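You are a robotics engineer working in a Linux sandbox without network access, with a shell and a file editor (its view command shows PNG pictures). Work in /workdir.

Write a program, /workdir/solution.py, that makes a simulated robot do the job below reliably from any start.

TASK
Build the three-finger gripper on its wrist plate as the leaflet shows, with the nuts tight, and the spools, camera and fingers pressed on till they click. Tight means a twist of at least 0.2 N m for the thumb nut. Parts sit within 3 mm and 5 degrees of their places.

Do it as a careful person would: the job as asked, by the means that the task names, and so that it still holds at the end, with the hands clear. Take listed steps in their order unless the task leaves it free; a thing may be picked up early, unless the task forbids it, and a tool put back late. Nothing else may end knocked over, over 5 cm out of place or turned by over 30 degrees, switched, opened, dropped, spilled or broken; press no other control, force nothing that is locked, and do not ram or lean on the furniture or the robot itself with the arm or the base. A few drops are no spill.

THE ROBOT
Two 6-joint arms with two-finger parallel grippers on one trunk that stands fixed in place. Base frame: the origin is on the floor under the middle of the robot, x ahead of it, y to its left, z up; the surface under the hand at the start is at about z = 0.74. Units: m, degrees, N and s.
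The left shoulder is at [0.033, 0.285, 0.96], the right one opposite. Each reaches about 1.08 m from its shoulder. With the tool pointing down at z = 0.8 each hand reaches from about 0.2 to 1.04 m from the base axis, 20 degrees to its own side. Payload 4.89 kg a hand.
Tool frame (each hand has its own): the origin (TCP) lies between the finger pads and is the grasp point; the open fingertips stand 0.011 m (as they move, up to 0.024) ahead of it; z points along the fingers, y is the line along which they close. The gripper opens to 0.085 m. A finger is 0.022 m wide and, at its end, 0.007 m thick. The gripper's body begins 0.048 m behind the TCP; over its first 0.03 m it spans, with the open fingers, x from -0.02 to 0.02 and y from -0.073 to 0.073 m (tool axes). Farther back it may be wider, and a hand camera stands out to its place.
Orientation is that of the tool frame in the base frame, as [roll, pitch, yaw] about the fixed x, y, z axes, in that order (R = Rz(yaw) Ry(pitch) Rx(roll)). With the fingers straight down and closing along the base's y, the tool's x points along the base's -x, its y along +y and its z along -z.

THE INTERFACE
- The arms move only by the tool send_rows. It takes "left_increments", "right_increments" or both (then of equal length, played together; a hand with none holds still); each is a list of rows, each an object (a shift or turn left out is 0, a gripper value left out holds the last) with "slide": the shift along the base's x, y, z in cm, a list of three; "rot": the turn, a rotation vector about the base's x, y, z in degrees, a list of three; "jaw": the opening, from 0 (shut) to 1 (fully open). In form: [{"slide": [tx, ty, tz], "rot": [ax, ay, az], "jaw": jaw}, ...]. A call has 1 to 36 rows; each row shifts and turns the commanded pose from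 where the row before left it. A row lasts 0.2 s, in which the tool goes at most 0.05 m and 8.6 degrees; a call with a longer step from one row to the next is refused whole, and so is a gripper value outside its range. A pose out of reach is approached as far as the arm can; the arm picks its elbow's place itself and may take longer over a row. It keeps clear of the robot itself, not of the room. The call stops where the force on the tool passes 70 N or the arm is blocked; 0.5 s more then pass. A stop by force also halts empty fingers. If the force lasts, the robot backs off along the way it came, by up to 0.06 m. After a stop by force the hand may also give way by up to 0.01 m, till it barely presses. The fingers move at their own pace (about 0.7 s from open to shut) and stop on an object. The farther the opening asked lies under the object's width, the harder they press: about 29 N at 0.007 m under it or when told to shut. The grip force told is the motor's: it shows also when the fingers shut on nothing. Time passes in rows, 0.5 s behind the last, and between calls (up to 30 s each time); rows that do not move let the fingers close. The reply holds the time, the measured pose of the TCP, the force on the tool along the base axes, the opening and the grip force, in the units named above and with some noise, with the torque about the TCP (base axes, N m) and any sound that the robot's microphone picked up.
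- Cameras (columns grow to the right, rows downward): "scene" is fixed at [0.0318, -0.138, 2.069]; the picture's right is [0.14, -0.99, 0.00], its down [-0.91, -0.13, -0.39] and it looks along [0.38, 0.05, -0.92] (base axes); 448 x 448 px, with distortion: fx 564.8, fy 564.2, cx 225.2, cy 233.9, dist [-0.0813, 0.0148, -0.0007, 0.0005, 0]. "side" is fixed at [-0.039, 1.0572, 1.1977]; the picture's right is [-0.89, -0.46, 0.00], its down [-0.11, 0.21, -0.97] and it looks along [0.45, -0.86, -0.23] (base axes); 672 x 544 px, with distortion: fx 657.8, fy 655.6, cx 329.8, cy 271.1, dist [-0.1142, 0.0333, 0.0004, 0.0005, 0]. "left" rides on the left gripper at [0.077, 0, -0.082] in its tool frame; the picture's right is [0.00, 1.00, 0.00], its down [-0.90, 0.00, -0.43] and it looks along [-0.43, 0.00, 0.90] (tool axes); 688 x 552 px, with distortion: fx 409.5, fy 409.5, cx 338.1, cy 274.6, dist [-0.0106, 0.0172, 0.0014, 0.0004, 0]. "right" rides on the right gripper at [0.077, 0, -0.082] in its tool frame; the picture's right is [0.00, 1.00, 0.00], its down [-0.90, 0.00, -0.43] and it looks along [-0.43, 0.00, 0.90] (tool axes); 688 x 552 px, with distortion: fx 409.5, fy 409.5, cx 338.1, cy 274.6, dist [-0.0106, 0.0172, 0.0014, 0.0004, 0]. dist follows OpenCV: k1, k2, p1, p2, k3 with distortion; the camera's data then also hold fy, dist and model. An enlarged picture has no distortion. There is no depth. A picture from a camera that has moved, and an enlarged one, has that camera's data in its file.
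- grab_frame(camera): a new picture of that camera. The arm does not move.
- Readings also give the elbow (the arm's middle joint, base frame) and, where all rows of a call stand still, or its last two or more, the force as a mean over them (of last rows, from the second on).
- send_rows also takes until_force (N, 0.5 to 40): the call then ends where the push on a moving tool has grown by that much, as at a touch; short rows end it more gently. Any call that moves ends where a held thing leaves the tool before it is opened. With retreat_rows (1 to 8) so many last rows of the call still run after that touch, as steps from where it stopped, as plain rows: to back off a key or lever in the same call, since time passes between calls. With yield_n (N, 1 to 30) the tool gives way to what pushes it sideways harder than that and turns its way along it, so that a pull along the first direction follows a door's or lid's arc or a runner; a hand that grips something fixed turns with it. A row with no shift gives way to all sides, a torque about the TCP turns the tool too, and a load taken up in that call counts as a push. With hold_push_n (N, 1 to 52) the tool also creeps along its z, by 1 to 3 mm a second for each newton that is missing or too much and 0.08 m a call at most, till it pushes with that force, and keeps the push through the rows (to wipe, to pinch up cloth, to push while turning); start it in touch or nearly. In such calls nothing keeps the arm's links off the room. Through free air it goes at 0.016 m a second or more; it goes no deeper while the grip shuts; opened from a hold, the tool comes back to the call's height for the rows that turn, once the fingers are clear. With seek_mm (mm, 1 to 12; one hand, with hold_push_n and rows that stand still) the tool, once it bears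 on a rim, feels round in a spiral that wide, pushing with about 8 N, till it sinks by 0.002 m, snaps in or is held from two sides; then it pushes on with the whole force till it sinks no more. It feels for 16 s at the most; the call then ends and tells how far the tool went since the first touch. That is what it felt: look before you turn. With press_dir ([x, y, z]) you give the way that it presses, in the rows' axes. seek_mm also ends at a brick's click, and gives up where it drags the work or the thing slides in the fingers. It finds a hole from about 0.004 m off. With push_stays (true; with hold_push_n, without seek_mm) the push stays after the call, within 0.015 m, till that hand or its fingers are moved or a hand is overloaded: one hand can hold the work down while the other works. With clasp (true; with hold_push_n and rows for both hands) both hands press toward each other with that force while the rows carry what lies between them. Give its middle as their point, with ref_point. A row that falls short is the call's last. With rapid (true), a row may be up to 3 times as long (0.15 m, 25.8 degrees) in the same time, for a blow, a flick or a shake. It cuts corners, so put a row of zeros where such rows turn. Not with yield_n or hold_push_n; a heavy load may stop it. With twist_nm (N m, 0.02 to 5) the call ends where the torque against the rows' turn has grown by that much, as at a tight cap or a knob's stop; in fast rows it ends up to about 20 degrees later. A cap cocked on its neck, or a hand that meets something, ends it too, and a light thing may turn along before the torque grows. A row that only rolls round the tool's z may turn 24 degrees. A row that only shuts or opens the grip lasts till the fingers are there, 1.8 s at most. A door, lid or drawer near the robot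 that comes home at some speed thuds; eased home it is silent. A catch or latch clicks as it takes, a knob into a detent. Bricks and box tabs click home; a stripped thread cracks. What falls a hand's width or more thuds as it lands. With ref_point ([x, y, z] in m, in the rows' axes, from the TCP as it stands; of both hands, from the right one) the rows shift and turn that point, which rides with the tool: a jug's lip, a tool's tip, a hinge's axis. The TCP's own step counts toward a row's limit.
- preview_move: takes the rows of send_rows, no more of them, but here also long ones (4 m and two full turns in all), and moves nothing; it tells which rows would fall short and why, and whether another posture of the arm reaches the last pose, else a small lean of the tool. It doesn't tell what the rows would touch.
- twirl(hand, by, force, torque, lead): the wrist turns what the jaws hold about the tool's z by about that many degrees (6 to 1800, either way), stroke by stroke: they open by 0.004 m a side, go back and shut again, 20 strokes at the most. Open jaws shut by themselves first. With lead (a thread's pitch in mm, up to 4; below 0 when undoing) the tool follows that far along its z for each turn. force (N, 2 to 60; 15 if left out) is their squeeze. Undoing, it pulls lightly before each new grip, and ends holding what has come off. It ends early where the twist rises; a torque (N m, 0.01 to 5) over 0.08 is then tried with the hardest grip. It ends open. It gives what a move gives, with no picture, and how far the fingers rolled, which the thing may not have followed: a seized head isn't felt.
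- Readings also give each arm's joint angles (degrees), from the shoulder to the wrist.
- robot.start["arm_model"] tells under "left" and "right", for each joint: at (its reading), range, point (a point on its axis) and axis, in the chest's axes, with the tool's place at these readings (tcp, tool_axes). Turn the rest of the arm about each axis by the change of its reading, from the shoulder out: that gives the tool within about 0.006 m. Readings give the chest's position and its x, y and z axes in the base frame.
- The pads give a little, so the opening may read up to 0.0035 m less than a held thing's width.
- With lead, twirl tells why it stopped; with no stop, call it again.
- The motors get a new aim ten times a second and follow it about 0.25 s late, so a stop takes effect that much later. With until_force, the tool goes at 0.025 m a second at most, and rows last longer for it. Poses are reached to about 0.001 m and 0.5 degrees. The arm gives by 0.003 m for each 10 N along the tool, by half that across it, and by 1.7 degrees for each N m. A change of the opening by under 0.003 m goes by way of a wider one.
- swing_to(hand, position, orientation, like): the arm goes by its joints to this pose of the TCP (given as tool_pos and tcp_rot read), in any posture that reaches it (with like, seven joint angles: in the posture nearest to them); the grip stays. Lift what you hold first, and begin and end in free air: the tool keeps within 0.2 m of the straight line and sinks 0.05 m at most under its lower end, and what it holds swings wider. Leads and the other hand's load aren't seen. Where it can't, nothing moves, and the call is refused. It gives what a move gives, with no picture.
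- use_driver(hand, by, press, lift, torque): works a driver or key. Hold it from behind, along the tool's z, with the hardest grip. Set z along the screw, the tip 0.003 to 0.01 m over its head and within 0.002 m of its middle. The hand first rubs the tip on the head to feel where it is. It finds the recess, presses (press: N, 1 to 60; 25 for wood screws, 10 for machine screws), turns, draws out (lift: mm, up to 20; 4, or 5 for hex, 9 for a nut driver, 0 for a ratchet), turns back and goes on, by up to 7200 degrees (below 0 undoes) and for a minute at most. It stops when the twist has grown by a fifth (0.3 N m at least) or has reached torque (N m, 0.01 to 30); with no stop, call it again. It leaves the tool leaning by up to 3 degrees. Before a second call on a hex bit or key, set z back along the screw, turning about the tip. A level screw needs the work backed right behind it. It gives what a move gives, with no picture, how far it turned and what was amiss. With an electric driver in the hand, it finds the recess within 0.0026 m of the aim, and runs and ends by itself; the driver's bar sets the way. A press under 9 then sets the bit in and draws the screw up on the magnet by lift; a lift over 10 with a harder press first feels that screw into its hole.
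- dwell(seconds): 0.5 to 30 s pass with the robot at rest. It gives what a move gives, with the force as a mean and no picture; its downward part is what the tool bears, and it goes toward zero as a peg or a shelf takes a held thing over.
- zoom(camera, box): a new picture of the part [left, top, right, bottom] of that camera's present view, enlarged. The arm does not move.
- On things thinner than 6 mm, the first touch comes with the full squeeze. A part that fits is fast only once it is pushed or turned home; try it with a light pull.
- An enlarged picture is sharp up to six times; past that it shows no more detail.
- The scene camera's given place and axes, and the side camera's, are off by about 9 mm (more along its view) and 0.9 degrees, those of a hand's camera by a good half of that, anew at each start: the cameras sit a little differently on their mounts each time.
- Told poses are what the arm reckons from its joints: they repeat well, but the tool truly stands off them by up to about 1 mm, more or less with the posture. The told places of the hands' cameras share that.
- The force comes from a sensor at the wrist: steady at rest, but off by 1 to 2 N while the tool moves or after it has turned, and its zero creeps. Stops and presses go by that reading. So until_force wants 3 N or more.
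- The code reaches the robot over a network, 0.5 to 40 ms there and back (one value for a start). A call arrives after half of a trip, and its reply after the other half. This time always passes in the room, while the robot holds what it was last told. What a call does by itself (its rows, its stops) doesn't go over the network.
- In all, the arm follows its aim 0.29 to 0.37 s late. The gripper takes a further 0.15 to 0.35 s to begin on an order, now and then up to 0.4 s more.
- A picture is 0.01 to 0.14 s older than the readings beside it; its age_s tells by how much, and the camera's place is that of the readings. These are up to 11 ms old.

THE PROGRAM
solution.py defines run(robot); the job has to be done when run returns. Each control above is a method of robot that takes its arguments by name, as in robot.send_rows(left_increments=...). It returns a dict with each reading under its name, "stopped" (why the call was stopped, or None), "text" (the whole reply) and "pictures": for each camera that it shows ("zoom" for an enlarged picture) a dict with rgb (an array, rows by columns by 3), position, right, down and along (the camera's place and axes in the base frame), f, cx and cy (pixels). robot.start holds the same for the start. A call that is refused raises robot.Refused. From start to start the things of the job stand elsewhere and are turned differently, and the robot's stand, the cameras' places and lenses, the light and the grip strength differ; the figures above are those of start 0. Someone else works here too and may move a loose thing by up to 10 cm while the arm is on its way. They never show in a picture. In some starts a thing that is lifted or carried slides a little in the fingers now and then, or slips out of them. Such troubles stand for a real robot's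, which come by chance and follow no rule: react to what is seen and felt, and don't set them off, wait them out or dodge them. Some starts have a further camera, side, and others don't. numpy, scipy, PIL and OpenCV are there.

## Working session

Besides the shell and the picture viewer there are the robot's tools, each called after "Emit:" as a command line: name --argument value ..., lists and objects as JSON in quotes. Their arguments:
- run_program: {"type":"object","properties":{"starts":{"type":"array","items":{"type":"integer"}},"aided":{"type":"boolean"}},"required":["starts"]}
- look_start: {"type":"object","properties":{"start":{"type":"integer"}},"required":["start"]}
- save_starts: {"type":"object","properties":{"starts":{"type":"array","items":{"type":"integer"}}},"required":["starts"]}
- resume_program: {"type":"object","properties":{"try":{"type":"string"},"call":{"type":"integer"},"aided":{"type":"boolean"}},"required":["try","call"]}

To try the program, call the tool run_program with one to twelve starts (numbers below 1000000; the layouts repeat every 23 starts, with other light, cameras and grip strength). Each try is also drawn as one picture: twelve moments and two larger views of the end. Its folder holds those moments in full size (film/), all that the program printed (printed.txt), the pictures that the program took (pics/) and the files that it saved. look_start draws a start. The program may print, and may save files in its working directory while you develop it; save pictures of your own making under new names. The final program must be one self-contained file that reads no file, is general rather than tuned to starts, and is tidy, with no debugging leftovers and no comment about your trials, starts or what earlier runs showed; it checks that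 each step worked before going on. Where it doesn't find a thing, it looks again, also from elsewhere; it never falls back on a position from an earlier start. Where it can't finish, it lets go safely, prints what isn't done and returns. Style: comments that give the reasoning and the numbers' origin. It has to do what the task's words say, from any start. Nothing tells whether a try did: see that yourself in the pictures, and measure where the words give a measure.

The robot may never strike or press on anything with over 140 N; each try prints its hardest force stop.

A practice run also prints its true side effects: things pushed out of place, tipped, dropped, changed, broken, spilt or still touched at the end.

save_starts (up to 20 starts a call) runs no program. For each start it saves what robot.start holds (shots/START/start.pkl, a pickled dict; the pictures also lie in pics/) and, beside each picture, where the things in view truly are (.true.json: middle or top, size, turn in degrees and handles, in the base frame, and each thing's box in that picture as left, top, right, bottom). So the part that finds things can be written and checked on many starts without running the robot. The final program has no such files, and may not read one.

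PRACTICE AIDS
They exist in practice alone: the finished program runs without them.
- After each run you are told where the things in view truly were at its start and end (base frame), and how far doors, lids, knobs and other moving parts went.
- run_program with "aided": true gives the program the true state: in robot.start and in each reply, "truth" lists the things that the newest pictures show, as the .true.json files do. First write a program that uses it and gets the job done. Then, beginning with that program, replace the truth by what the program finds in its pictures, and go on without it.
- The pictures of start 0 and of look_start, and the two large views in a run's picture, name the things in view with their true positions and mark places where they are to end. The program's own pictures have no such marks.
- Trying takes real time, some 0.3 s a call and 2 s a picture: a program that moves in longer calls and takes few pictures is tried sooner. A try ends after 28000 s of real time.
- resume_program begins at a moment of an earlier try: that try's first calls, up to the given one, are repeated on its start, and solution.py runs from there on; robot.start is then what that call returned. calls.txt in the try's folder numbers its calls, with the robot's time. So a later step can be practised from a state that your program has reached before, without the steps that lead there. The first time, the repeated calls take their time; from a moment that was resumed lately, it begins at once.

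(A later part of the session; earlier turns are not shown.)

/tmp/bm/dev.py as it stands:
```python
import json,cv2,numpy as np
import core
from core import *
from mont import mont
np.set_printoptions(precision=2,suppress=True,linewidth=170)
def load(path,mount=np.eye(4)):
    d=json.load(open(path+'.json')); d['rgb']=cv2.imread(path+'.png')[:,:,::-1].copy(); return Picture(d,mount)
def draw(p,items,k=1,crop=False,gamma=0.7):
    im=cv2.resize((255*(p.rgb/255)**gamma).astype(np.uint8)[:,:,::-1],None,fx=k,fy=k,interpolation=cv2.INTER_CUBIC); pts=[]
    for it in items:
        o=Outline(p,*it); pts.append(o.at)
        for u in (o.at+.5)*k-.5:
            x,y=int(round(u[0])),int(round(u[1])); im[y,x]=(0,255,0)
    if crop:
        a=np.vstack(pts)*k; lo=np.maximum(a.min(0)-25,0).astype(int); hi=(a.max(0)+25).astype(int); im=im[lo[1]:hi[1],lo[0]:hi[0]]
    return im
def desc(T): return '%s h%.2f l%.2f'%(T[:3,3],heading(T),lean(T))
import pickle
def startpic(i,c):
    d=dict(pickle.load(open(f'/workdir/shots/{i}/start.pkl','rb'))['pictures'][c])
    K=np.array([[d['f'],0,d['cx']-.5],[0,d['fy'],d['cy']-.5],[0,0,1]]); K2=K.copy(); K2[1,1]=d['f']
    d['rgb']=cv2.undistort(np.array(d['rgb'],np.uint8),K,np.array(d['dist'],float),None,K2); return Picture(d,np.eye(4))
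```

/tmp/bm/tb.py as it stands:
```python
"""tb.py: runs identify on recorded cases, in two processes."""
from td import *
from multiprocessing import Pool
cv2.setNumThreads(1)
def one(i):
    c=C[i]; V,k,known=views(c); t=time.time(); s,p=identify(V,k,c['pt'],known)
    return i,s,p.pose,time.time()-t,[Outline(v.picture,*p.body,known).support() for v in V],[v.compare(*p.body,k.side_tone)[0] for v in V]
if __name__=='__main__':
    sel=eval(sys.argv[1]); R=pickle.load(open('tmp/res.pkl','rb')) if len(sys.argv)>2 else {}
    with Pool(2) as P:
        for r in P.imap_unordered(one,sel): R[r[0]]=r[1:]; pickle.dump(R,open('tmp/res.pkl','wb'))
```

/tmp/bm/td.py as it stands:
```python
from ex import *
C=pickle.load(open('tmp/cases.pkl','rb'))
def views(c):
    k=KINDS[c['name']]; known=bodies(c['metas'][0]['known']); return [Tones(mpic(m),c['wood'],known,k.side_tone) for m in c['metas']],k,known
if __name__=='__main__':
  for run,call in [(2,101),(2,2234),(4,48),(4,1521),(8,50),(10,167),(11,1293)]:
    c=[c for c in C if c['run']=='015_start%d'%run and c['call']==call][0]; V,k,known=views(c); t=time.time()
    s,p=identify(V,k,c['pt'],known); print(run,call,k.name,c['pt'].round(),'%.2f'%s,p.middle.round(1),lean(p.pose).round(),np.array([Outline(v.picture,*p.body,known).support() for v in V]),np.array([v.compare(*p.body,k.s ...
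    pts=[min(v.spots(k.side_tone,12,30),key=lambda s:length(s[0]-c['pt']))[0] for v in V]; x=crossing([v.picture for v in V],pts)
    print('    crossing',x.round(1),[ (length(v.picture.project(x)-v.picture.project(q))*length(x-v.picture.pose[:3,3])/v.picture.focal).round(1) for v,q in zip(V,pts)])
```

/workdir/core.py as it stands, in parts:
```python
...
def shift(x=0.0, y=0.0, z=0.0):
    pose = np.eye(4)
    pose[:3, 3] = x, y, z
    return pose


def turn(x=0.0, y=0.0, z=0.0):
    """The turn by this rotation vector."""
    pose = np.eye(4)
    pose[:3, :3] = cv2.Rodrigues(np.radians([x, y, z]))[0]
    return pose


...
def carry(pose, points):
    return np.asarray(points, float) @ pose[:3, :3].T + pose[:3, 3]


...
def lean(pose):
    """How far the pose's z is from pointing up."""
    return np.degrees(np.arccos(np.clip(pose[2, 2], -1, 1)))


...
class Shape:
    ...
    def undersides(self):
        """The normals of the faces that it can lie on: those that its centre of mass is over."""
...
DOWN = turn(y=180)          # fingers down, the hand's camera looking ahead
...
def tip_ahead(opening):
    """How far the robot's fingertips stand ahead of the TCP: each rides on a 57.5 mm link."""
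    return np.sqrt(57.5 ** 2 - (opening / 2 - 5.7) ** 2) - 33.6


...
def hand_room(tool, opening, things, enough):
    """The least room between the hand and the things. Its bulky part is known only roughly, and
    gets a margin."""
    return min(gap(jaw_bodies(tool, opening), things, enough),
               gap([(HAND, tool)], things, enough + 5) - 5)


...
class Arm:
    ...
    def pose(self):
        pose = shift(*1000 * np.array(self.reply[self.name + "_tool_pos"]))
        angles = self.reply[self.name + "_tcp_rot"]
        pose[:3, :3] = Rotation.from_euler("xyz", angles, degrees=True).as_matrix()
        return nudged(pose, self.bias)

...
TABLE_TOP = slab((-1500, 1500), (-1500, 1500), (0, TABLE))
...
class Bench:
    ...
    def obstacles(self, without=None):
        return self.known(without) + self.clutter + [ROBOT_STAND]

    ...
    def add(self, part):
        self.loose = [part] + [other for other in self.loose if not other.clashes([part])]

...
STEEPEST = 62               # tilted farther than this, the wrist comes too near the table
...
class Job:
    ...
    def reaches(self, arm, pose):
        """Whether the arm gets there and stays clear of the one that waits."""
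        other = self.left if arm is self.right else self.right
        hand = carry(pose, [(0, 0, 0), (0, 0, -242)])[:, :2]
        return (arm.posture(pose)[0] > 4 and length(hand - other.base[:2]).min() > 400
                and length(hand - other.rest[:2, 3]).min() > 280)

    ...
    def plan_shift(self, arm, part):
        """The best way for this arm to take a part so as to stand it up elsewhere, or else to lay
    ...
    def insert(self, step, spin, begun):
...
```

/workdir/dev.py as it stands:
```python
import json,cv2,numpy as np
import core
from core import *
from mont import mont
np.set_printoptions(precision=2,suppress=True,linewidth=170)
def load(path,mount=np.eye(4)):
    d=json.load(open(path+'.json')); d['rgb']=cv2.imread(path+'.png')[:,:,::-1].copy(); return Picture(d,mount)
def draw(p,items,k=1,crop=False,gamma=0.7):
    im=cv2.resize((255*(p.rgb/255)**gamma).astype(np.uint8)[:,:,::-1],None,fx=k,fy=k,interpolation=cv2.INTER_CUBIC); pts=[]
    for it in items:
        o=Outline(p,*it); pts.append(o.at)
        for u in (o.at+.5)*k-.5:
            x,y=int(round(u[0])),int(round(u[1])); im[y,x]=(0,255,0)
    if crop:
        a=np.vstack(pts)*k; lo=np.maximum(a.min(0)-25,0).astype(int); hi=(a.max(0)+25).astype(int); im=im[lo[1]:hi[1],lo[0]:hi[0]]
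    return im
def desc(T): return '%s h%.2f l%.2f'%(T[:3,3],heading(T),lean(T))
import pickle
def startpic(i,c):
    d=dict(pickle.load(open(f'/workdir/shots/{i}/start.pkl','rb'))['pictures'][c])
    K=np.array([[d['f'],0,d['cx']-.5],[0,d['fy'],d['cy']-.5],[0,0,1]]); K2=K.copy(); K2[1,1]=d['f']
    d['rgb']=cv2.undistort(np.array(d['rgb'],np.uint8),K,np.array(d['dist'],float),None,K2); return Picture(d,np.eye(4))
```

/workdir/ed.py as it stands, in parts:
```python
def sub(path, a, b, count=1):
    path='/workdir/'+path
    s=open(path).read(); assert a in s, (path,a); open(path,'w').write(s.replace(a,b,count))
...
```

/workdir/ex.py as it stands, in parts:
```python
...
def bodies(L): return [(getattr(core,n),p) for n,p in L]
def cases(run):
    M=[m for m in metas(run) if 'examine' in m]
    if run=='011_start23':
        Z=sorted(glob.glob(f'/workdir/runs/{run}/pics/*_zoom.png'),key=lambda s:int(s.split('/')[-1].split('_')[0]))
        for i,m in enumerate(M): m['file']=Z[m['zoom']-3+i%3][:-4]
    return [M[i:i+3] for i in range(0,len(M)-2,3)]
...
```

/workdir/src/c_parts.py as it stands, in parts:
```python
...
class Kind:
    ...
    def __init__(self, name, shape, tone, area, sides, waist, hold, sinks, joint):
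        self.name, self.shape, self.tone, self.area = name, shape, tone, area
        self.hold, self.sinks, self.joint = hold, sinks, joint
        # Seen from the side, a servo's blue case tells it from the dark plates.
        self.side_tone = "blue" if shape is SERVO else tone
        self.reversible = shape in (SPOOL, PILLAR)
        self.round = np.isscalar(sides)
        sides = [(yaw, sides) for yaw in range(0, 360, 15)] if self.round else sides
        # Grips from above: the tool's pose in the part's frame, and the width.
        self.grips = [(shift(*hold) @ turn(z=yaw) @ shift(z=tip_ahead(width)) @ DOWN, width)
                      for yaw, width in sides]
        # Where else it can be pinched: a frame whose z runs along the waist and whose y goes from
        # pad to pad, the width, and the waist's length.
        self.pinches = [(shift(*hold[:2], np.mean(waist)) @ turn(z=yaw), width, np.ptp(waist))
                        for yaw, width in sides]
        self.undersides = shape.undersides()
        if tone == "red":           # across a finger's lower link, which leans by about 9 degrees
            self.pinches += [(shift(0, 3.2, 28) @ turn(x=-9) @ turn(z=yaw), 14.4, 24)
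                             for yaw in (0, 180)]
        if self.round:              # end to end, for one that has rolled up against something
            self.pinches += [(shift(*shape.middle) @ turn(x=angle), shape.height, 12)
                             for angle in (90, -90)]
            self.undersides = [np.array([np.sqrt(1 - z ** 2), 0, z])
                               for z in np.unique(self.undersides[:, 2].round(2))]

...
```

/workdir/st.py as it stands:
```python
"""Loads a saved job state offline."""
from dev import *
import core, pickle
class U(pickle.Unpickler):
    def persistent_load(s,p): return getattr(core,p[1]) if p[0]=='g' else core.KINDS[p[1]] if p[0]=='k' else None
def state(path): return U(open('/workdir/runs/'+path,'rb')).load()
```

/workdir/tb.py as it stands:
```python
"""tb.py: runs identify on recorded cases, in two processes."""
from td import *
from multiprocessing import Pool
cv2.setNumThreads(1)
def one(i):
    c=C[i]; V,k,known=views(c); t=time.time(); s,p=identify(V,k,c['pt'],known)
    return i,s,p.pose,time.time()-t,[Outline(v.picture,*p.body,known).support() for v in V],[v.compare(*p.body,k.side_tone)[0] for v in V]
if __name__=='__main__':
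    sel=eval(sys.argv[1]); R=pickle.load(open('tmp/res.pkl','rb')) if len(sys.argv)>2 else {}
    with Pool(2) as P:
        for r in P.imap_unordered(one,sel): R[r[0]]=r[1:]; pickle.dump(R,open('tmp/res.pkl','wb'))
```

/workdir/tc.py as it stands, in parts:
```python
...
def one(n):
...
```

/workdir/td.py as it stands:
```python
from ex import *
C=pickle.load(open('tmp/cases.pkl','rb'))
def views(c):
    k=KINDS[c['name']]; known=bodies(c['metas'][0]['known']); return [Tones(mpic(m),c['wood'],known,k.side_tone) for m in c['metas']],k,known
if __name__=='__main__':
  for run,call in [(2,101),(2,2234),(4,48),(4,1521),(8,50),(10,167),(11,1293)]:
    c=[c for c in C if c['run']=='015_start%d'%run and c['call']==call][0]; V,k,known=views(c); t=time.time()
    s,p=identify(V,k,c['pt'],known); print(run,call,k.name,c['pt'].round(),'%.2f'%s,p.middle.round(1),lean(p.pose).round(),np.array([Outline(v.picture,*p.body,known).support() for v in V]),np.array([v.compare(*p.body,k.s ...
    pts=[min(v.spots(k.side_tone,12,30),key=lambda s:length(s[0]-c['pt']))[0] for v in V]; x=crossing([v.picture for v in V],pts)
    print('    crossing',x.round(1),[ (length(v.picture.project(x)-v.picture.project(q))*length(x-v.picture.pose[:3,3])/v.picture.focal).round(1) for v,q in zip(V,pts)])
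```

```bash
cd /workdir && sed -n 330,640p src/h_job.py; cat dbg.py x_stress.py tc.py
```

```text
        # The table's edge is 280 mm from the plate, and a part might roll.
        spots = self.bench.plate[:3, 3] + block(range(-140, 141, 35), range(-385, 386, 35), [5])
        free = np.min([shape.distance(carry(inverse(pose), spots)) for shape, pose in things], 0)
        merits = np.minimum(free - kind.shape.radius, 70) / 10 - length(spots - arm.pose[:3, 3]) / 150
        spots = [(merit, spot) for merit, spot in ranked(zip(merits, spots))
                 if all(self.reaches(hand, pointing_down(spot + [0, 50, 0], 0))
                        for hand in (arm, self.right))]
        options = [(-np.inf, None)]
        for (merit, spot), yaw in itertools.product(spots[:12], range(0, 360, 30)):
            pose = shift(*spot[:2]) @ turn(z=yaw) @ rest
            if gap([(kind.shape, pose)], things, 8) >= 8:
                merit += self.ease(arm, shift(z=2) @ pose @ grip, arm.opening + 8, things)
                if 45 < lean(pose) < 135:       # to stand it up, a hand must tilt toward its top
                    above = shift(*spot + 25 * UP) @ turn(z=azimuth(pose[:3, 2]))
                    merit += max(-8, self.ease(self.right, above @ turn(y=58) @ DOWN, 30, things))
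                options.append((merit, pose))
        pose = ranked(options)[0][1]
        if pose is None:
            raise Setback("there is no room to put it down")
        return pose

    # Handling -------------------------------------------------------------------------------------

    def take(self, part, grip, width, lift):
        arm, bench, kind = self.arm, self.bench, part.kind
        tool = part.pose @ grip
        self.taken_from = self.last_seen = part.middle
        self.tried.append(tool)
        opening = widest(tool, width, bench.obstacles(part))
        top = max(carry(part.pose, kind.shape.corners)[:, 2].max(), TABLE + SERVO.height - 3)
        fingertips = min(carry(pose, PAD.corners)[:, 2].min() for _, pose in jaw_bodies(tool, width))
        out = way_out(tool)
        back = shift(*out * (top + 13 - fingertips) / out[2])
        self.travel(back @ tool, opening)

        # It may have been moved meanwhile, so it is looked at once more.
        picture = arm.picture(part.middle, 2.2 * kind.shape.radius + 110)
        seen = bench.notice(picture, arm.wood)
        same = [other for other in bench.supply(kind) if other.is_at(part.pose, 6, 8)]
        if not same:
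            show(picture, [other.body for other in seen])
            raise Setback("it is not where it was seen")
        bench.loose.remove(same[0])
        pose = same[0].pose
        if not part.standing:
            pose, support = fit([picture], kind.shape, pose, [1.5, 1.5, 0, 0, 0, 2], 0,
                                bench.obstacles(), reaches=(2.5, 1.5, 0.8, 0.5))
            note("  stray support", support)
            if support < 0.4:
                raise Setback("it is not where it was seen")
        note("  at hover: off", (pose - part.pose)[:3, 3], "open", opening - width, "" if same[0] in seen else "UNSEEN")
        show(picture, [(kind.shape, pose)])
        tool = pose @ grip
        if hand_room(tool, opening, bench.obstacles(), 0) < -1:
            bench.add(Part(kind, pose))
            raise Setback("something has come into the fingers' way")
        try:
            arm.move(shift(*-8 * out) @ back @ tool)
            touched = arm.move(tool, 5, until_force=6)
            if not near(arm.pose, tool, 1.5 if touched else 3, 2):
                raise Setback("the fingers did not get down beside it")
            arm.open_to(width - 8)          # 7 mm under its width gives the full squeeze
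            if abs(arm.opening - width) > 2.5:
                raise Setback("the fingers did not close on it")
        except Setback:
            arm.open_to(opening)
            arm.move(back @ tool)
            raise
        self.held = Part(kind, inverse(arm.pose) @ pose)
        # A part that has fallen may be wedged in.
        if lift and not part.standing and arm.move(back @ arm.pose, 5, until_force=12):
            self.let_go()
            raise Setback("it is stuck")

    def let_go(self):
        """Opens the jaws and draws them off the part."""
        arm, part = self.arm, Part(self.held.kind, self.arm.pose @ self.held.pose)
        self.held, self.last_seen = None, part.middle
        if arm.asked < arm.opening - 2:
            arm.open_to(widest(arm.pose, arm.opening, self.bench.obstacles()))
        out = way_out(arm.pose)
        tips = carry(arm.pose, [(x, 0, tip_ahead(arm.opening)) for x in (-11, 11)])
        way = (carry(part.pose, part.kind.shape.corners) @ out).max() - (tips @ out).min() + 13
        arm.move(shift(*way * out) @ arm.pose, 20)

    def put_down(self):
        """Puts the held part on a free spot of the table."""
        arm, kind, shape = self.arm, self.held.kind, self.held.kind.shape
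        for _ in range(4):
            pose = self.plan_rest()
            note("  put down at", pose[:3, 3], "lean", lean(pose), "tilt", lean(pose @ inverse(self.held.pose) @ DOWN))
            tool = pose @ inverse(self.held.pose)
            self.tried += 5 * [tool]
            self.travel(shift(z=55) @ tool)
            picture = arm.picture(carry(pose, shape.middle) + 25 * UP, 2.2 * shape.radius + 150)
            self.gauge(picture)
            show(picture, [(shape, arm.pose @ self.held.pose)])
            picture.jaws.append((shape, arm.pose @ self.held.pose))
            self.bench.notice(picture, arm.wood)
            tool, things = pose @ inverse(self.held.pose), self.bench.obstacles()
            if min(gap([(shape, pose)], things), hand_room(tool, arm.opening + 5, things, 3)) >= 2:
                arm.move(shift(z=50) @ tool)
                arm.lower([(42, 5), (18, 1)], 4)
                note("  down", (arm.pose - tool)[:3, 3], turn_between(tool, arm.pose))
                if arm.pose[2, 3] < tool[2, 3] + 8:
                    self.let_go()
                    return self.bench.add(Part(kind, pose))
        raise Setback("it could not be put down")

    # Fitting --------------------------------------------------------------------------------------

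    def clicked(self):
        """Whether a catch has snapped, and has not popped open again."""
        return self.arm.heard.rfind("snap") > self.arm.heard.rfind("pop")

    def press(self, seat):
        """Lowers the held part into its seat. Returns whether it went as far as it should, which
        for a nut is to the start of the thread."""
        arm, kind, home = self.arm, self.held.kind, seat @ inverse(self.held.pose)
        forced = kind.joint in ("catch", "friction")

        def height():
            return arm.pose[2, 3] - home[2, 3] - THREAD * (kind.joint == "thread")

        arm.heard, unloaded = "", arm.lift
        arm.lower([(8, 1), (kind.sinks - 13, 5), (14, 1)], 7 if forced else 4)
        note("  touch", (arm.pose - home)[:3, 3], turn_between(home, arm.pose))
        if height() > 2 and not self.clicked():
            arm.follow([arm.pose] * 3, hold_push_n=10, seek_mm=3)
            note("  seek", (arm.pose - home)[:3, 3], turn_between(home, arm.pose))
        if forced and not self.clicked():
            # No harder than this: from about 20 N on, the part would slide up between the pads.
            arm.lower([(height() + 7, 0.7)], 13)
            note("  push", (arm.pose - home)[:3, 3], turn_between(home, arm.pose))
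        if kind.joint != "catch" or height() >= 2 or self.clicked():
            return height() < 2 or self.clicked()
        # It is home, but no click was heard: a light pull tells whether it has caught.
        arm.move(shift(z=3) @ home, 1)
        note("  pull", unloaded - arm.lift)
        if unloaded - arm.lift < 5 and kind.reversible:
            self.held.turn_over()
            raise Setback("it does not catch this way up")
        return unloaded - arm.lift >= 5

    def tighten(self, seat):
        """Runs the held nut down its thread. Returns whether it took the twist that is asked for."""
        arm, grip = self.arm, self.held.kind.grips[0][0]
        # The hand has to turn about the stud itself, also where the nut has slid between the pads.
        nut = shift(*seat[:2, 3], (arm.pose @ self.held.pose)[2, 3]) @ turn(z=heading(arm.pose))
        if not near(arm.pose, nut @ grip, 1.6, 1.5):
            arm.open_to(arm.opening + 8)
            arm.move(nut @ grip, 2)
        self.held.pose = inverse(grip)
        # The nut has six and a half turns to go, and a call makes about three.
        asked, twist = 1.5 * TIGHT, 0.0
        for _ in range(7):
            why = arm.call("twirl", hand=arm.name, by=1800, lead=PITCH, torque=asked)
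            arm.asked = arm.opening
            note("  twirl", (arm.pose - nut @ grip)[:3, 3])
            if "rose to the torque" in why:
                twist = asked
            elif slipped := re.search(r"about ([\d.]+) N m", why):     # a weak grip slips first
                twist = max(twist, float(slipped[1]))
            if twist >= 1.25 * TIGHT:
                break
        return twist > TIGHT

    def line_up(self, step, spin):
        """Brings the held part to just above its seat, and returns the seat as it is seen."""
        arm, bench, held = self.arm, self.bench, self.held
        shape, (_, host, target) = held.kind.shape, STEPS[step]
        home = bench.seat(step) @ spin @ inverse(held.pose)
        self.tried.append(home)
        self.travel(shift(z=held.kind.sinks + 13) @ home)
        # One picture shows both the part and what takes it, so the camera's errors cancel.
        low = carry(arm.pose @ held.pose, (0, 0, min(shape.height, 60) / 2 - 8))
        picture = arm.picture(low, 360 if shape is PALM else 2.2 * min(shape.radius, 40) + 70)
        if not self.gauge(picture):
            show(picture, [(shape, arm.pose @ held.pose)])
            raise Setback("it does not sit between the fingers as it should")
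        carrier, known = (WRIST, bench.plate) if host is None else bench.fitted[host].body
        cover = [body for body in bench.assembly() if body[1] is not known]
        cover.append((shape, arm.pose @ held.pose))
        seen, support = fit([picture], carrier, known, [0.7, 0.7, 0, 0, 0, 0.3], 0, cover)
        note("  host", (seen - known)[:3, 3], support)
        show(picture, [cover[-1], (carrier, seen, cover)])
        seat = (seen if support > 0.5 else known) @ target @ spin
        home = seat @ inverse(held.pose)
        if arm.room(home, arm.opening + 3, bench.obstacles(), 1) < 0:
            raise Setback("it has slid too far between the fingers")
        arm.move(shift(z=held.kind.sinks + 3) @ home)
        return seat

    def insert(self, step, spin, begun):
        for attempt in range(3):
            seat = self.bench.seat(step) if begun and not attempt else self.line_up(step, spin)
            if self.press(seat):
                self.fast = self.held.kind.joint != "thread" or self.tighten(seat)
                self.let_go()
                return
        raise Setback("it does not go into its place")

    def choose(self, parts, seat):
        """Picks an arm, a part and a plan. One that has fallen may lie in the way, so it comes
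        first; and changing arms takes time."""
        for choice in ([part for part in parts if not part.standing], parts):
            pairs = list(itertools.product((self.right, self.left), choice))
            for plans in ((self.plan_fit(*pair, seat) for pair in pairs),
                          (self.plan_shift(*pair) for pair in pairs)):
                options = ranked((merit + 3 * (arm is self.arm), arm, part, *plan)
                                 for (merit, *plan), (arm, part) in zip(plans, pairs))
                if options and options[0][0] > -np.inf:
                    return options[0][1:]
        # They may have been seen wrongly, so they are looked for afresh.
        self.bench.loose = [part for part in self.bench.loose if part not in parts]
        self.stumped += 1
        raise Setback("the fingers cannot get at it" if parts else "it is nowhere to be seen")

    def advance(self, kind, step):
        """Fits a part of that kind or, where none can be fitted as it lies, puts one ready."""
        bench, seat = self.bench, self.bench.seat(step)
        if bench.surplus(kind) < 0:
            self.search(kind)
        arm, part, grip, width, spin = self.choose(bench.supply(kind), seat)
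        note(kind.name, arm.name, part.pose[:3, 3], "merit", "width", width, "yaw", heading(part.pose @ grip), "tilt", lean(part.pose @ grip @ DOWN), "SHIFT" * (spin is None))
        begun = spin is not None and part.is_at(raised(seat, part.pose[2, 3]))
        self.use(arm)
        self.take(part, grip, width, lift=not begun)
        if spin is None:
            self.put_down()
        else:
            self.insert(step, spin, begun)

    def confirm(self, kind, step):
        """Looks at the seat if a part was last seen there. Returns whether the step is done."""
        bench, seat = self.bench, self.bench.seat(step)
        if not self.held and length((self.last_seen - seat[:3, 3])[:2]) < 25:
            part = self.sight(kind, seat)
            if part and self.fast and part.is_at(seat):
                bench.fitted[step] = Part(kind, seat)
            elif part:
                bench.add(part)
        return step in bench.fitted

    @contextlib.contextmanager
    def attempt(self, name):
        """Reports a setback, and goes on."""
        try:
            yield
        except Setback as why:
            print(f"{name}: {why}")
            note("  SETBACK", why, self.arm.pose[:3, 3])
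            if isinstance(why, Dropped) and self.held:
                with self.attempt(name):
                    self.let_go()

    def step(self, step):
        """Does one of the leaflet's steps, and sees that it is done."""
        kind = KINDS[STEPS[step][0]]
        self.fast, self.tried, self.stumped = kind.joint == "weight", [], 0
        for _ in range(20):
            if self.stumped == 3:
                break
            with self.attempt(kind.name):
                if self.held:
                    self.put_down()
                self.advance(kind, step)
            with self.attempt(kind.name):
                if self.confirm(kind, step):
                    return
        raise Setback(f"the {kind.name} could not be fitted")

    def build(self):
        for step in range(len(STEPS)):
            if step not in self.bench.fitted:
                self.step(step)

    def withdraw(self):
        """Puts down what is still held, and takes the hand clear of the work."""
        for _ in range(3):
            with self.attempt("withdrawing"):
                if self.held:
                    self.put_down()
                return self.travel(self.arm.rest)


def run(robot):
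    job = Job(robot)
    with job.attempt("Stopped"):
        job.prepare()
        job.build()
    if job.bench.plate is not None:
        job.withdraw()
    missing = [name for step, (name, _, _) in enumerate(STEPS) if step not in job.bench.fitted]
    print("Not fitted: " + ", ".join(missing) if missing else "The gripper is built.")


# ---- development hooks ----
import pickle, os, time, traceback
np.set_printoptions(precision=2, suppress=True, linewidth=200)
_S = dict(calls=0, t=0.0, pics=0, zooms=0)
_log = open('log.txt', 'w')
def note(*words):
    print('[%d %.0f]' % (_S['calls'], time.time() - _T0), *[('%.2f' % w if isinstance(w, (float, np.floating)) else w) for w in words], file=_log, flush=True)
_names = {id(v): k for k, v in list(globals().items()) if isinstance(v, Shape)}
_meta = open('meta.pkl', 'wb')
def _b(b): return (_names.get(id(b[0])), b[1]) + tuple([_b(c) for c in x] for x in b[2:])
def show(picture, bodies, **more):
    if 'known' in more: more['known'] = [_b(b) for b in more['known'] if id(b[0]) in _names]
    pickle.dump(dict(call=_S['calls'], zoom=picture.zoom, pose=picture.pose, jaws=[j for _, j in picture.jaws], bodies=[_b(b) for b in bodies], **more), _meta); _meta.flush()
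    im = (255 * (picture.rgb / 255) ** .7).astype(np.uint8)[:, :, ::-1].copy()
    for b in bodies:
        for x, y in Outline(picture, *b).at.round().astype(int): im[y, x] = (0, 255, 0)
    cv2.putText(im, str(_S['calls']), (5, 25), 0, .9, (0, 255, 255), 2)
    _S['pics'] += 1
    cv2.imwrite('ov_%03d_%03d.jpg' % (_S['calls'], _S['pics']), im, [cv2.IMWRITE_JPEG_QUALITY, 92])
_T0, LIMIT_MIN, LIMIT_CALLS = time.time(), 55, 1100
class _Over(BaseException): pass
class _Spy:
    def __init__(s, robot): s._r = robot; s.start = robot.start; s.Refused = robot.Refused
    def __getattr__(s, name):
        f = getattr(s._r, name)
        def call(**k):
            if time.time() - _T0 > LIMIT_MIN * 60 or _S['calls'] > LIMIT_CALLS: raise _Over()
            r = f(**k); _S['calls'] += 1; _S['zooms'] += name == 'zoom'; _S['t'] = r.get('time_s', _S['t']); _S['truth'] = r.get('truth')
            if name not in ('zoom', 'grab_frame'):
                extra = [x for x in r['text'].split('\n') if x and not x.startswith(('time_s', 'left_', 'right_', 'chest', 'left joints', 'right joints', 'stops so far')) and 'as much as was asked; the commanded pose now lies' not in x]
                if extra: note('     >', name, extra)
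            return r
        return call
class _P(pickle.Pickler):
    def persistent_id(s, o):
        if isinstance(o, Shape) and id(o) in _names: return ('g', _names[id(o)])
        if isinstance(o, Kind): return ('k', o.name)
        if isinstance(o, _Spy): return ('r', '')
        if isinstance(o, type) and globals().get(o.__name__) is o: return ('g', o.__name__)
class _U(pickle.Unpickler):
    def persistent_load(s, p): return globals()[p[1]] if p[0] == 'g' else KINDS[p[1]] if p[0] == 'k' else _S['robot']
_picture = Arm.picture
def _numbered(self, *a):
    p = _picture(self, *a); p.zoom = _S['zooms']; return p
Arm.picture = _numbered
_step = Job.step
def _saving_step(self, *a, **k):
    with open('state_%03d.pkl' % _S['calls'], 'wb') as f: _P(f).dump(self)
    return _step(self, *a, **k)
Job.step = _saving_step
_run = run
def run(robot):
    _S['robot'] = spy = _Spy(robot)
    try:
        if robot.start['time_s'] > 1:
            path = open('/workdir/resume.txt').read().strip(); _S['calls'] = int(path[-7:-4])
            job = _U(open('/workdir/runs/' + path, 'rb')).load()
            for arm in (job.left, job.right): arm.reply = robot.start
            globals().get('experiment', lambda j: (j.build(), j.withdraw()))(job)
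        else: _run(spy)
    except _Over:
        note('TIME LIMIT'); print('time limit')
    except Exception:
        note(traceback.format_exc()); print(traceback.format_exc()[-200:])

# Development only: drops parts on purpose to exercise the recovery, and skips the slow twirls.
_line_up, _sight = Job.line_up, Job.sight
def _dropping(self, step, spin):
    rng = np.random.default_rng(int(self.robot.start['pictures']['scene']['f'] * 10) + 1000 * step)
    done = self.__dict__.setdefault('dropped', set())
    if step in DROP and step not in done:
        done.add(step); arm, kind = self.arm, self.held.kind
        for _ in range(30):
            tilt = rng.uniform(25, 85) * (0.15 if kind.shape is PALM else 1); a = rng.uniform(0, 2 * np.pi)
            if kind.shape in (SPOOL, CAMERA, NUT): tilt = rng.uniform(60, 88)
            goal = nudged(shift(z=rng.uniform(50, 90)) @ arm.pose, np.r_[0, 0, 0, tilt * np.cos(a), tilt * np.sin(a), 0])
            goal = raised(goal, self.clear_height(goal, 50))
            if self.reaches(arm, goal) and arm.posture(goal)[0] > 20 and goal[2, 3] < arm.pose[2, 3] + 130: break
        else: goal = shift(z=90) @ arm.pose
        self.travel(goal); w = arm.opening
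        note("  DROP", kind.name, goal[:3, 3], lean(goal @ DOWN))
        arm.open_to(w + 20)
        raise Dropped("dropped on purpose")
    return _line_up(self, step, spin)
Job.line_up = _dropping
Job.tighten = lambda self, seat: True
Job.sight = lambda self, kind, seat: Part(kind, seat) if kind.joint == "thread" and self.fast else _sight(self, kind, seat)
def _build(self):
    failed = set()
    for step, (name, host, _) in enumerate(STEPS):
        if step in self.bench.fitted or host in failed: continue
        try: self.step(step)
        except Exception as why:
            note("FAILED", name, traceback.format_exc()[-600:] if not isinstance(why, Setback) else why); failed.add(step)
            self.bench.fitted[step] = Part(KINDS[name], self.bench.seat(step))
    note("END failed", failed)
Job.build = _build
DROP = (0, 3, 6, 9, 10, 13, 14, 16, 17)
"""tc.py: chains the planners on random fallen parts and counts the regrasps."""
from st import *
import sys,time
from multiprocessing import Pool
def one(n):
    rng=np.random.default_rng(n); s=[0,2,4,5,8,10,11,12][n%8]; j=state(f'015_start{s}/state_032.pkl'); b=j.bench; j.stumped=0
    old=b.clutter; b.map_clutter([]); b.clutter+=[(Shape([(c.corners*[1,1,1.8]-[0,0,592],None)],spacing=10),p) for c,p in old]
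    step=int(rng.choice([0,1,3,4,6,7,10,11,13,14,15,16,17,18])); 
    for q in range(step):
        k=KINDS[STEPS[q][0]]; b.loose.remove(b.supply(k)[0]); b.fitted[q]=Part(k,b.seat(q))
    k=KINDS[STEPS[step][0]]; p0=b.supply(k)[0]; b.loose.remove(p0)
    while True:
        side=k.undersides[rng.integers(len(k.undersides))]
        pose=grounded(k.shape,shift(*p0.pose[:2,3]+rng.normal(0,70,2))@turn(z=rng.uniform(0,360))@turn(*turn_onto(side,-UP))@shift(*-k.shape.middle)); p=Part(k,pose)
        if gap([p.body],b.obstacles())>0 and p.middle[0]>b.plate[0,3]-255 and not (k.tone=='red' and lean(pose)>170) and lean(pose)>1: break
    b.add(p); out='%d s%d %s %s L%.0f:'%(n,s,k.name,p.middle[:2].round(),lean(pose)); t=time.time(); cnt=0
    try:
        for cnt in range(6):
            arm,part,grip,w,spin=j.choose([p],b.seat(step)); j.arm=arm
            if spin is not None: break
            j.tried.append(p.pose@grip); b.loose.remove(p); j.held=Part(k,inverse(grip)); arm.reply=dict(arm.reply); arm.reply[arm.name+'_grip_width']=w/1000; arm.reply[arm.name+'_tool_pos']=p.middle/1000
            r=j.plan_rest(); j.tried+=5*[r@grip]; out+=' %s w%.0f %.0f/%.0f>L%.0f'%(arm.name[0],w,lean(p.pose@grip@DOWN),lean(r@grip@DOWN),lean(r)); p=Part(k,r); b.add(p); j.held=None
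    except Setback as e: out+=' FAIL '+str(e); cnt=9
    return cnt-(lean(pose)>120), out+' %.0fs'%(time.time()-t)
if __name__=='__main__':
    with Pool(2) as P: R=P.map(one,eval(sys.argv[1]),1)
    import collections; print(collections.Counter(r[0] for r in R))
    for c,o in R:
        if c>int(sys.argv[2]): print(o)
```

```bash
cd /workdir && cat tp.py; for i in $(seq 1 55); do pgrep -f /tmp/bm/tb.py >/dev/null || break; sleep 10; done; pgrep -af bm/tb.py | wc -l; python3 -c "
import pickle;R=pickle.load(open('tmp/res.pkl','rb'));print(len(R))"
```

```text
from td import *
R=pickle.load(open('tmp/res.pkl','rb')); ims=[]
f=eval('lambda i,c,s:'+(sys.argv[1] if len(sys.argv)>1 else 'True'))
for i in sorted(R):
    s,pose,t,sup,col=R[i]; c=C[i]
    if not f(i,c,s): continue
    k=KINDS[c['name']]; part=Part(k,pose)
    print(i,c['run'][1:3],c['run'][9:],c['call'],c['name'],'%.2f>%.2f'%(c['old'],s),part.middle.round().astype(int),'L%.0f'%lean(pose),'%.2f %.2f %.0fs'%(np.mean(sup),np.mean(col),t))
    if len(sys.argv)>2:
        known=bodies(c['metas'][0]['known'])
        for m in c['metas'][:int(sys.argv[2])]:
            p=mpic(m); im,A=crop(draw(p,[]),p,part.middle,k.shape.radius+(10 if s>.5 else 25),130)
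            if s>0:
              for x,y in (Outline(p,*part.body,known).at@A[:,:2].T+A[:,2]).round().astype(int).clip(0,129): im[y,x]=(0,255,0)
            cv2.putText(im,'%d %.1f'%(i,s),(2,12),0,.45,(0,255,255),1); ims.append(im)
if ims: mont(ims,12,'tmp/m.png')
0
165
```

```bash
cd /workdir && export OMP_NUM_THREADS=1 && python3 tp.py "(s>1)!=(c['old']>1)" 1
```

```text
0 11 23 49 servo 0.00>1.80 [450 321 750] L90 0.84 0.95 33s
1 11 23 66 spool 0.00>1.56 [577 226 746] L0 0.80 0.88 5s
2 11 23 84 pillar 0.00>1.25 [720 162 749] L90 0.72 0.77 6s
3 11 23 101 thumb nut 0.00>1.79 [ 396 -148  751] L0 0.83 0.97 8s
4 11 23 116 finger tip 0.00>2.14 [389  31 752] L0 0.99 0.98 5s
5 11 23 178 thumb nut 0.00>1.55 [ 629 -415  753] L66 0.81 0.96 8s
6 11 23 193 finger tip 0.00>1.88 [720  55 750] L90 0.86 0.96 5s
7 11 23 209 servo 0.00>1.68 [481 270 763] L0 0.89 0.85 20s
8 11 23 226 pillar 0.00>1.34 [620 149 749] L90 0.77 0.76 6s
22 15 0 510 thumb 0.36>1.31 [ 450 -271  758] L79 0.78 0.85 24s
43 15 2 101 spool 0.00>1.17 [ 335 -118  753] L89 0.81 0.72 6s
58 15 2 2234 pillar 0.00>1.70 [423 -36 761] L0 0.80 0.91 4s
60 15 2 2256 pillar 0.00>1.77 [423 -36 761] L180 0.84 0.91 4s
114 15 4 48 servo 0.25>1.80 [ 235 -146  750] L90 0.88 0.90 36s
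124 15 4 1521 thumb nut 0.33>1.46 [ 345 -112  754] L35 0.77 0.95 8s
160 15 5 377 spool 0.48>1.66 [ 417 -111  746] L180 0.86 0.86 6s
172 15 5 708 pillar 0.19>1.43 [685 -17 749] L90 0.84 0.73 6s
193 15 5 1326 thumb 0.85>1.56 [ 571 -518  750] L80 0.76 0.92 23s
196 15 5 1480 finger 0.50>1.43 [ 420 -537  749] L90 0.74 0.85 22s
201 15 8 50 servo 0.26>1.92 [423  81 750] L90 0.92 0.94 37s
212 15 8 1451 finger 0.92>1.44 [ 606 -468  750] L80 0.69 0.92 20s
215 15 10 167 pillar 0.10>1.32 [352 -88 749] L90 0.80 0.74 6s
272 15 10 3041 finger 0.85>1.51 [601  12 750] L80 0.70 0.90 21s
300 15 10 3861 finger 1.07>0.60 [537  -9 786] L0 0.36 0.74 23s
304 15 10 4006 finger 0.68>1.44 [574 100 749] L90 0.76 0.85 21s
308 15 10 4269 finger 0.58>1.45 [ 704 -509  750] L80 0.73 0.89 21s
312 15 11 1062 spool 0.43>1.57 [ 376 -118  746] L180 0.83 0.85 6s
321 15 11 1293 pillar 0.24>1.37 [300 164 749] L90 0.80 0.77 6s
```

View /workdir/tmp/m.png

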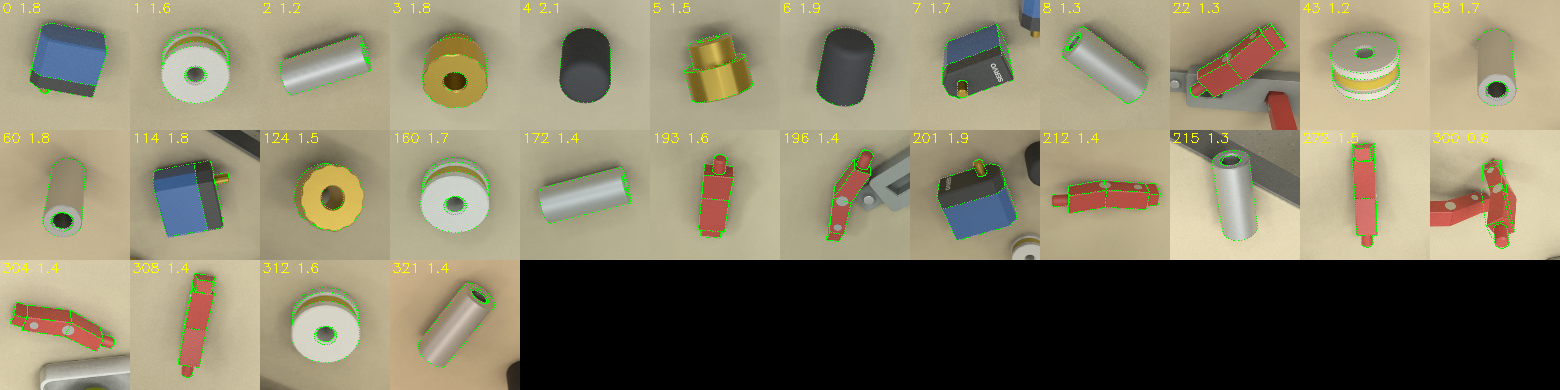

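```bash
cd /workdir && export OMP_NUM_THREADS=1 && python3 tp.py "i in (124,300,5)" 3; timeout 550 python3 tc.py "range(40)" 1
```

```text
5 11 23 178 thumb nut 0.00>1.55 [ 629 -415  753] L66 0.81 0.96 8s
124 15 4 1521 thumb nut 0.33>1.46 [ 345 -112  754] L35 0.77 0.95 8s
300 15 10 3861 finger 1.07>0.60 [537  -9 786] L0 0.36 0.74 23s
Counter({np.int64(1): 25, np.int64(2): 8, np.int64(9): 5, np.int64(8): 1, np.int64(5): 1})
4 s8 finger [ 375. -165.] L90: FAIL the fingers cannot get at it 1s
5 s10 thumb [ 394. -508.] L80: r w24 0/0>L80 r w24 40/40>L0 4s
7 s12 finger tip [966. 103.] L90: FAIL the fingers cannot get at it 4s
8 s0 finger [ 393. -325.] L90: r w18 0/0>L90 r w18 50/40>L0 4s
10 s4 finger [ 290. -349.] L90: FAIL the fingers cannot get at it 0s
11 s5 servo [556. -82.] L90: r w20 50/50>L90 r w20 40/50>L0 4s
15 s12 finger tip [909. 159.] L90: l w19 0/0>L90 l w19 30/60>L0 11s
16 s0 thumb nut [ 542. -126.] L180: FAIL the fingers cannot get at it 26s
19 s5 camera [ 335. -220.] L90: r w31 0/0>L90 r w31 40/50>L0 14s
22 s11 finger [ 225. -263.] L90: FAIL the fingers cannot get at it 0s
28 s8 thumb [ 436. -423.] L90: r w14 0/0>L90 r w14 30/30>L90 r w14 0/0>L90 r w14 30/30>L90 r w14 0/0>L90 r w14 30/30>L90 11s
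29 s10 finger tip [ 732. -147.] L90: r w19 0/0>L90 r w19 30/60>L0 13s
33 s2 finger tip [619. 217.] L90: FAIL the fingers cannot get at it 6s
34 s4 servo [489.  28.] L90: r w40 0/0>L90 r w40 50/40>L0 5s
38 s11 spool [ 377. -107.] L90: r w24 0/0>L90 r w24 50/40>L0 17s
```

View /workdir/tmp/m.png

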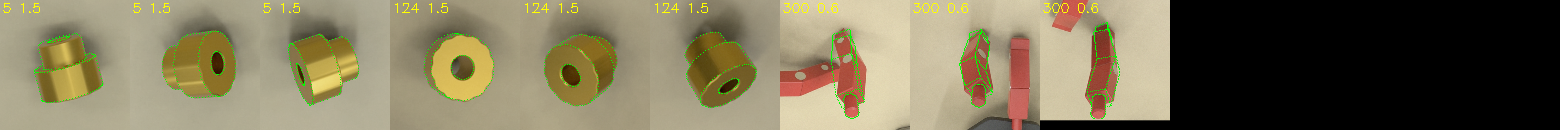

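```bash
cd /workdir && export OMP_NUM_THREADS=1 && cat > tc2.py <<'EOF'
"""top view of the tc.py cases"""
from st import *
import sys
src=open('tc.py').read()
pre=src[src.index('def one(n):'):src.index("    b.add(p); out=")]+"    b.add(p); return j,p,step\n"
exec(pre.replace('def one','def case'))
ims=[]
for n in eval(sys.argv[1]):
    j,p,step=case(n); b=j.bench
    im=np.full((400,400,3),255,np.uint8); c=p.middle
    def px(P): return np.c_[200-(P[:,1]-c[1]),200-(P[:,0]-c[0])]
    for sh,po in b.obstacles():
        for pts,_ in sh.solids:
            h=cv2.convexHull(px(carry(po,pts)).round().astype(np.int32)); cv2.polylines(im,[h],True,(0,0,255) if po is p.pose else (0,0,0),1)
    cv2.putText(im,str(n),(5,20),0,.7,(255,0,0),2); cv2.rectangle(im,(0,0),(399,399),(128,128,128)); ims.append(im)
cv2.imwrite('tmp/m.png',np.hstack(ims))
EOF
python3 tc2.py "(4,16,28,33)"
```

```text
(no output)
```

View /workdir/tmp/m.png

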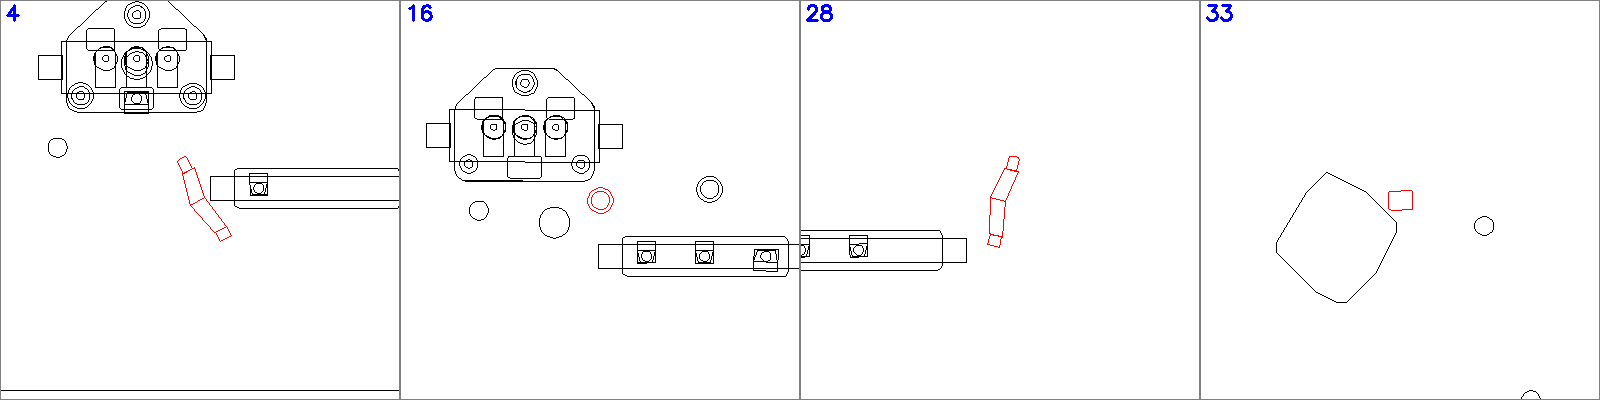

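```bash
cd /workdir && export OMP_NUM_THREADS=1 && cat > /tmp/q.py <<'EOF'
import sys; sys.path.insert(0,'/workdir')
from st import *
src=open('tc.py').read()
pre=src[src.index('def one(n):'):src.index("    b.add(p); out=")]+"    b.add(p); return j,p,step\n"
exec(pre.replace('def one','def case'))
j,p,step=case(28); k=p.kind
print(k.undersides.round(2))
m,grip,w,_=j.plan_shift(j.right,p); print(m,grip.round(2),w)
for (frame,width,waist) in k.pinches[2:]:
  for pitch in range(-90,91,10):
    grip = frame @ turn(y=pitch) @ shift(z=tip_ahead(width) - 9) @ DOWN
    rests = [rest for rest in k.rests(grip) if lean(rest @ grip @ DOWN) < STEEPEST]
    if lean(p.pose@grip@DOWN)<62: print(pitch,[(round(lean(r)),round(hand_room(r@grip,width+5,[TABLE_TOP],30))) for r in rests], j.reaches(j.right,p.pose@grip), round(hand_room(grip, width + 6, [(k.shape, np.eye(4))], 2),1))
EOF
python3 /tmp/q.py; grep -h "SETBACK\|SLID" runs/013_*/log.txt | awk '{$1="";$2="";print}' | cut -c1-70 | sed 's/\[.*//' | sort | uniq -c; grep -c "slipped out" runs/013_*/log.txt
```

```text
[[-1.    0.    0.  ]
 [-0.   -1.   -0.  ]
 [ 0.    0.   -1.  ]
 [-0.   -0.    1.  ]
 [-0.    0.98 -0.18]
 [ 1.    0.    0.  ]]
-6.0555801251649 [[  0.     0.     1.   -14.88]
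 [ -0.16   0.99   0.     3.2 ]
 [ -0.99  -0.16   0.    28.  ]
 [  0.     0.     0.     1.  ]] 14.4
-90 [(90, 3)] True 2
-80 [(90, 2)] True 2
-70 [(90, 1)] True 2
-60 [(0, -25), (90, 0)] True 1.5
-50 [(0, -2), (90, 0)] True 0.6
-40 [(0, 14), (90, 0)] True -1.3
-30 [(0, 14), (90, 0)] True -4.5
30 [(0, 14), (90, -39)] False -4.5
40 [(0, 14), (90, -16)] False -1.3
50 [(0, 13), (90, 0)] False 0.6
60 [(0, 13), (90, 0)] False 1.5
70 [(90, 1)] False 2
80 [(90, 2)] False 2
90 [(90, 3)] True 2
      1   SETBACK it is not where it was seen 
      4   SETBACK it slipped out of the fingers 
      9   SETBACK the arm fell short 
      7   in hand 
runs/013_start1/log.txt:1
runs/013_start10/log.txt:0
runs/013_start13/log.txt:0
runs/013_start3/log.txt:0
runs/013_start4/log.txt:1
runs/013_start6/log.txt:0
runs/013_start7/log.txt:2
runs/013_start8/log.txt:0
```

```bash
cd /workdir && export OMP_NUM_THREADS=1 && cat ed.py && python3 - <<'EOF'
from ed import *
sub('src/c_parts.py','''        if tone == "red":           # across a finger's lower link, which leans by about 9 degrees
            self.pinches += [(shift(0, 3.2, 28) @ turn(x=-9) @ turn(z=yaw), 14.4, 24)
                             for yaw in (0, 180)]
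''','''        if tone == "red":           # across either of a finger's leaning links
            self.pinches += [(shift(0, 3.2, z) @ turn(x=slant) @ turn(z=yaw), 14.4, 24)
                             for z, slant in ((28, -9.5), (60, 11.5)) for yaw in (0, 180)]
''')
EOF
grep -h -B12 -A6 "put down at.*lean 0" runs/015_*/log.txt | grep -A14 "width 14.4" | grep "width 14.4\|in hand\|  down" | cut -c1-220 | head -24
```

```text
def sub(path, a, b, count=1):
    path='/workdir/'+path
    s=open(path).read(); assert a in s, (path,a); open(path,'w').write(s.replace(a,b,count))
def between(path, a, b, new):
    path='/workdir/'+path
    s=open(path).read(); i=s.index(a); j=s.index(b,i) if b else len(s); open(path,'w').write(s[:i]+new+s[j:])
[2638 7051] thumb right [ 527.48 -215.15  752.  ] merit width 14.40 yaw -86.13 tilt 30.00 SHIFT
[2646 7104]   in hand [-0.58 -0.18  0.72  0.13 -0.52 -0.39] [-0.72 -0.17  0.85  0.06 -0.62 -0.42] [0.86 0.86] 
[2648 7110]   down [ 0.08 -0.05 -1.22] [ 0.03 -0.27 -0.03]
[2668 7185]   in hand [ 0.03 -0.36  0.26  0.28 -0.61 -0.16] [ 0.63 -0.34 -0.16  0.23 -2.13 -0.31] [0.83 0.85] 
[2670 7191]   down [-0.    0.28 -0.78] [ 0.1  -0.39  0.23]
[4038 12746] finger right [499.2    4.04 749.  ] merit width 14.40 yaw 40.27 tilt 9.99 SHIFT
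[4046 12759]   in hand [-0.45 -0.47  0.44 -0.02  0.23 -0.21] [-0.64 -0.47  0.59  0.01  0.55 -0.3 ] [0.76 0.77] 
[4048 12766]   down [-0.43  0.22  0.08] [ 0.03 -0.13  0.14]
[4050 12768] finger left [499.28 -31.07 749.01] merit width 14.40 yaw -139.56 tilt 30.03 SHIFT
[4059 12796]   in hand [-0.64  0.94  0.9  -0.2  -0.6   0.88] [-0.76  0.92  1.09 -0.12 -0.72  0.94] [0.86 0.86] 
[4061 12803]   down [ 0.37 -0.3  -1.15] [0.13 0.15 0.22]
[538 1284] thumb right [ 645.43 -458.06  752.  ] merit width 14.40 yaw -115.72 tilt 30.00 SHIFT
[546 1337]   in hand [-0.54  0.22  0.66 -0.33 -0.52  0.55] [-0.67  0.19  0.79 -0.28 -0.62  0.6 ] [0.87 0.87] 
[550 1352]   in hand [-0.05  0.05  0.05 -0.29 -0.14  0.03] [-0.09  0.03  0.05 -0.28 -0.18  0.05] [0.86 0.86] 
[552 1360]   down [ 0.18 -0.16 -1.69] [ 0.04 -0.08 -0.03]
[1560 4079] finger right [ 448.25 -573.19  749.  ] merit width 14.40 yaw -45.54 tilt 30.00 SHIFT
[1568 4127]   in hand [-0.92 -0.41  0.87 -0.15 -0.39  0.65] [-1.06 -0.45  1.09 -0.08 -0.49  0.72] [0.87 0.86] 
[1570 4134]   down [-0.09 -0.66 -1.65] [ 0.14 -0.01  0.13]
[1595 4218]   in hand [-0.36 -0.42  0.25  0.22 -0.4  -0.33] [ 0.08 -0.42  0.53  0.22 -1.99 -0.4 ] [0.86 0.85] 
[1322 4053] thumb right [ 443.01 -434.83  752.  ] merit width 14.40 yaw 129.52 tilt 30.00 SHIFT
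[1330 4104]   in hand [-0.63  0.68  0.9   0.41 -0.52 -0.65] [-0.87  0.74  1.2   0.3  -0.64 -0.75] [0.86 0.87] 
[1332 4110]   down [ 0.31  0.05 -1.85] [-0.05 -0.33 -0.05]
[1352 4184]   in hand [ 0.34  0.7   0.46  0.09 -0.6   0.29] [-0.28  0.7   1.26  0.11 -1.39  0.26] [0.83 0.86] 
[1354 4190]   down [0.01 0.05 0.2 ] [-0.11 -0.33  0.02]
```

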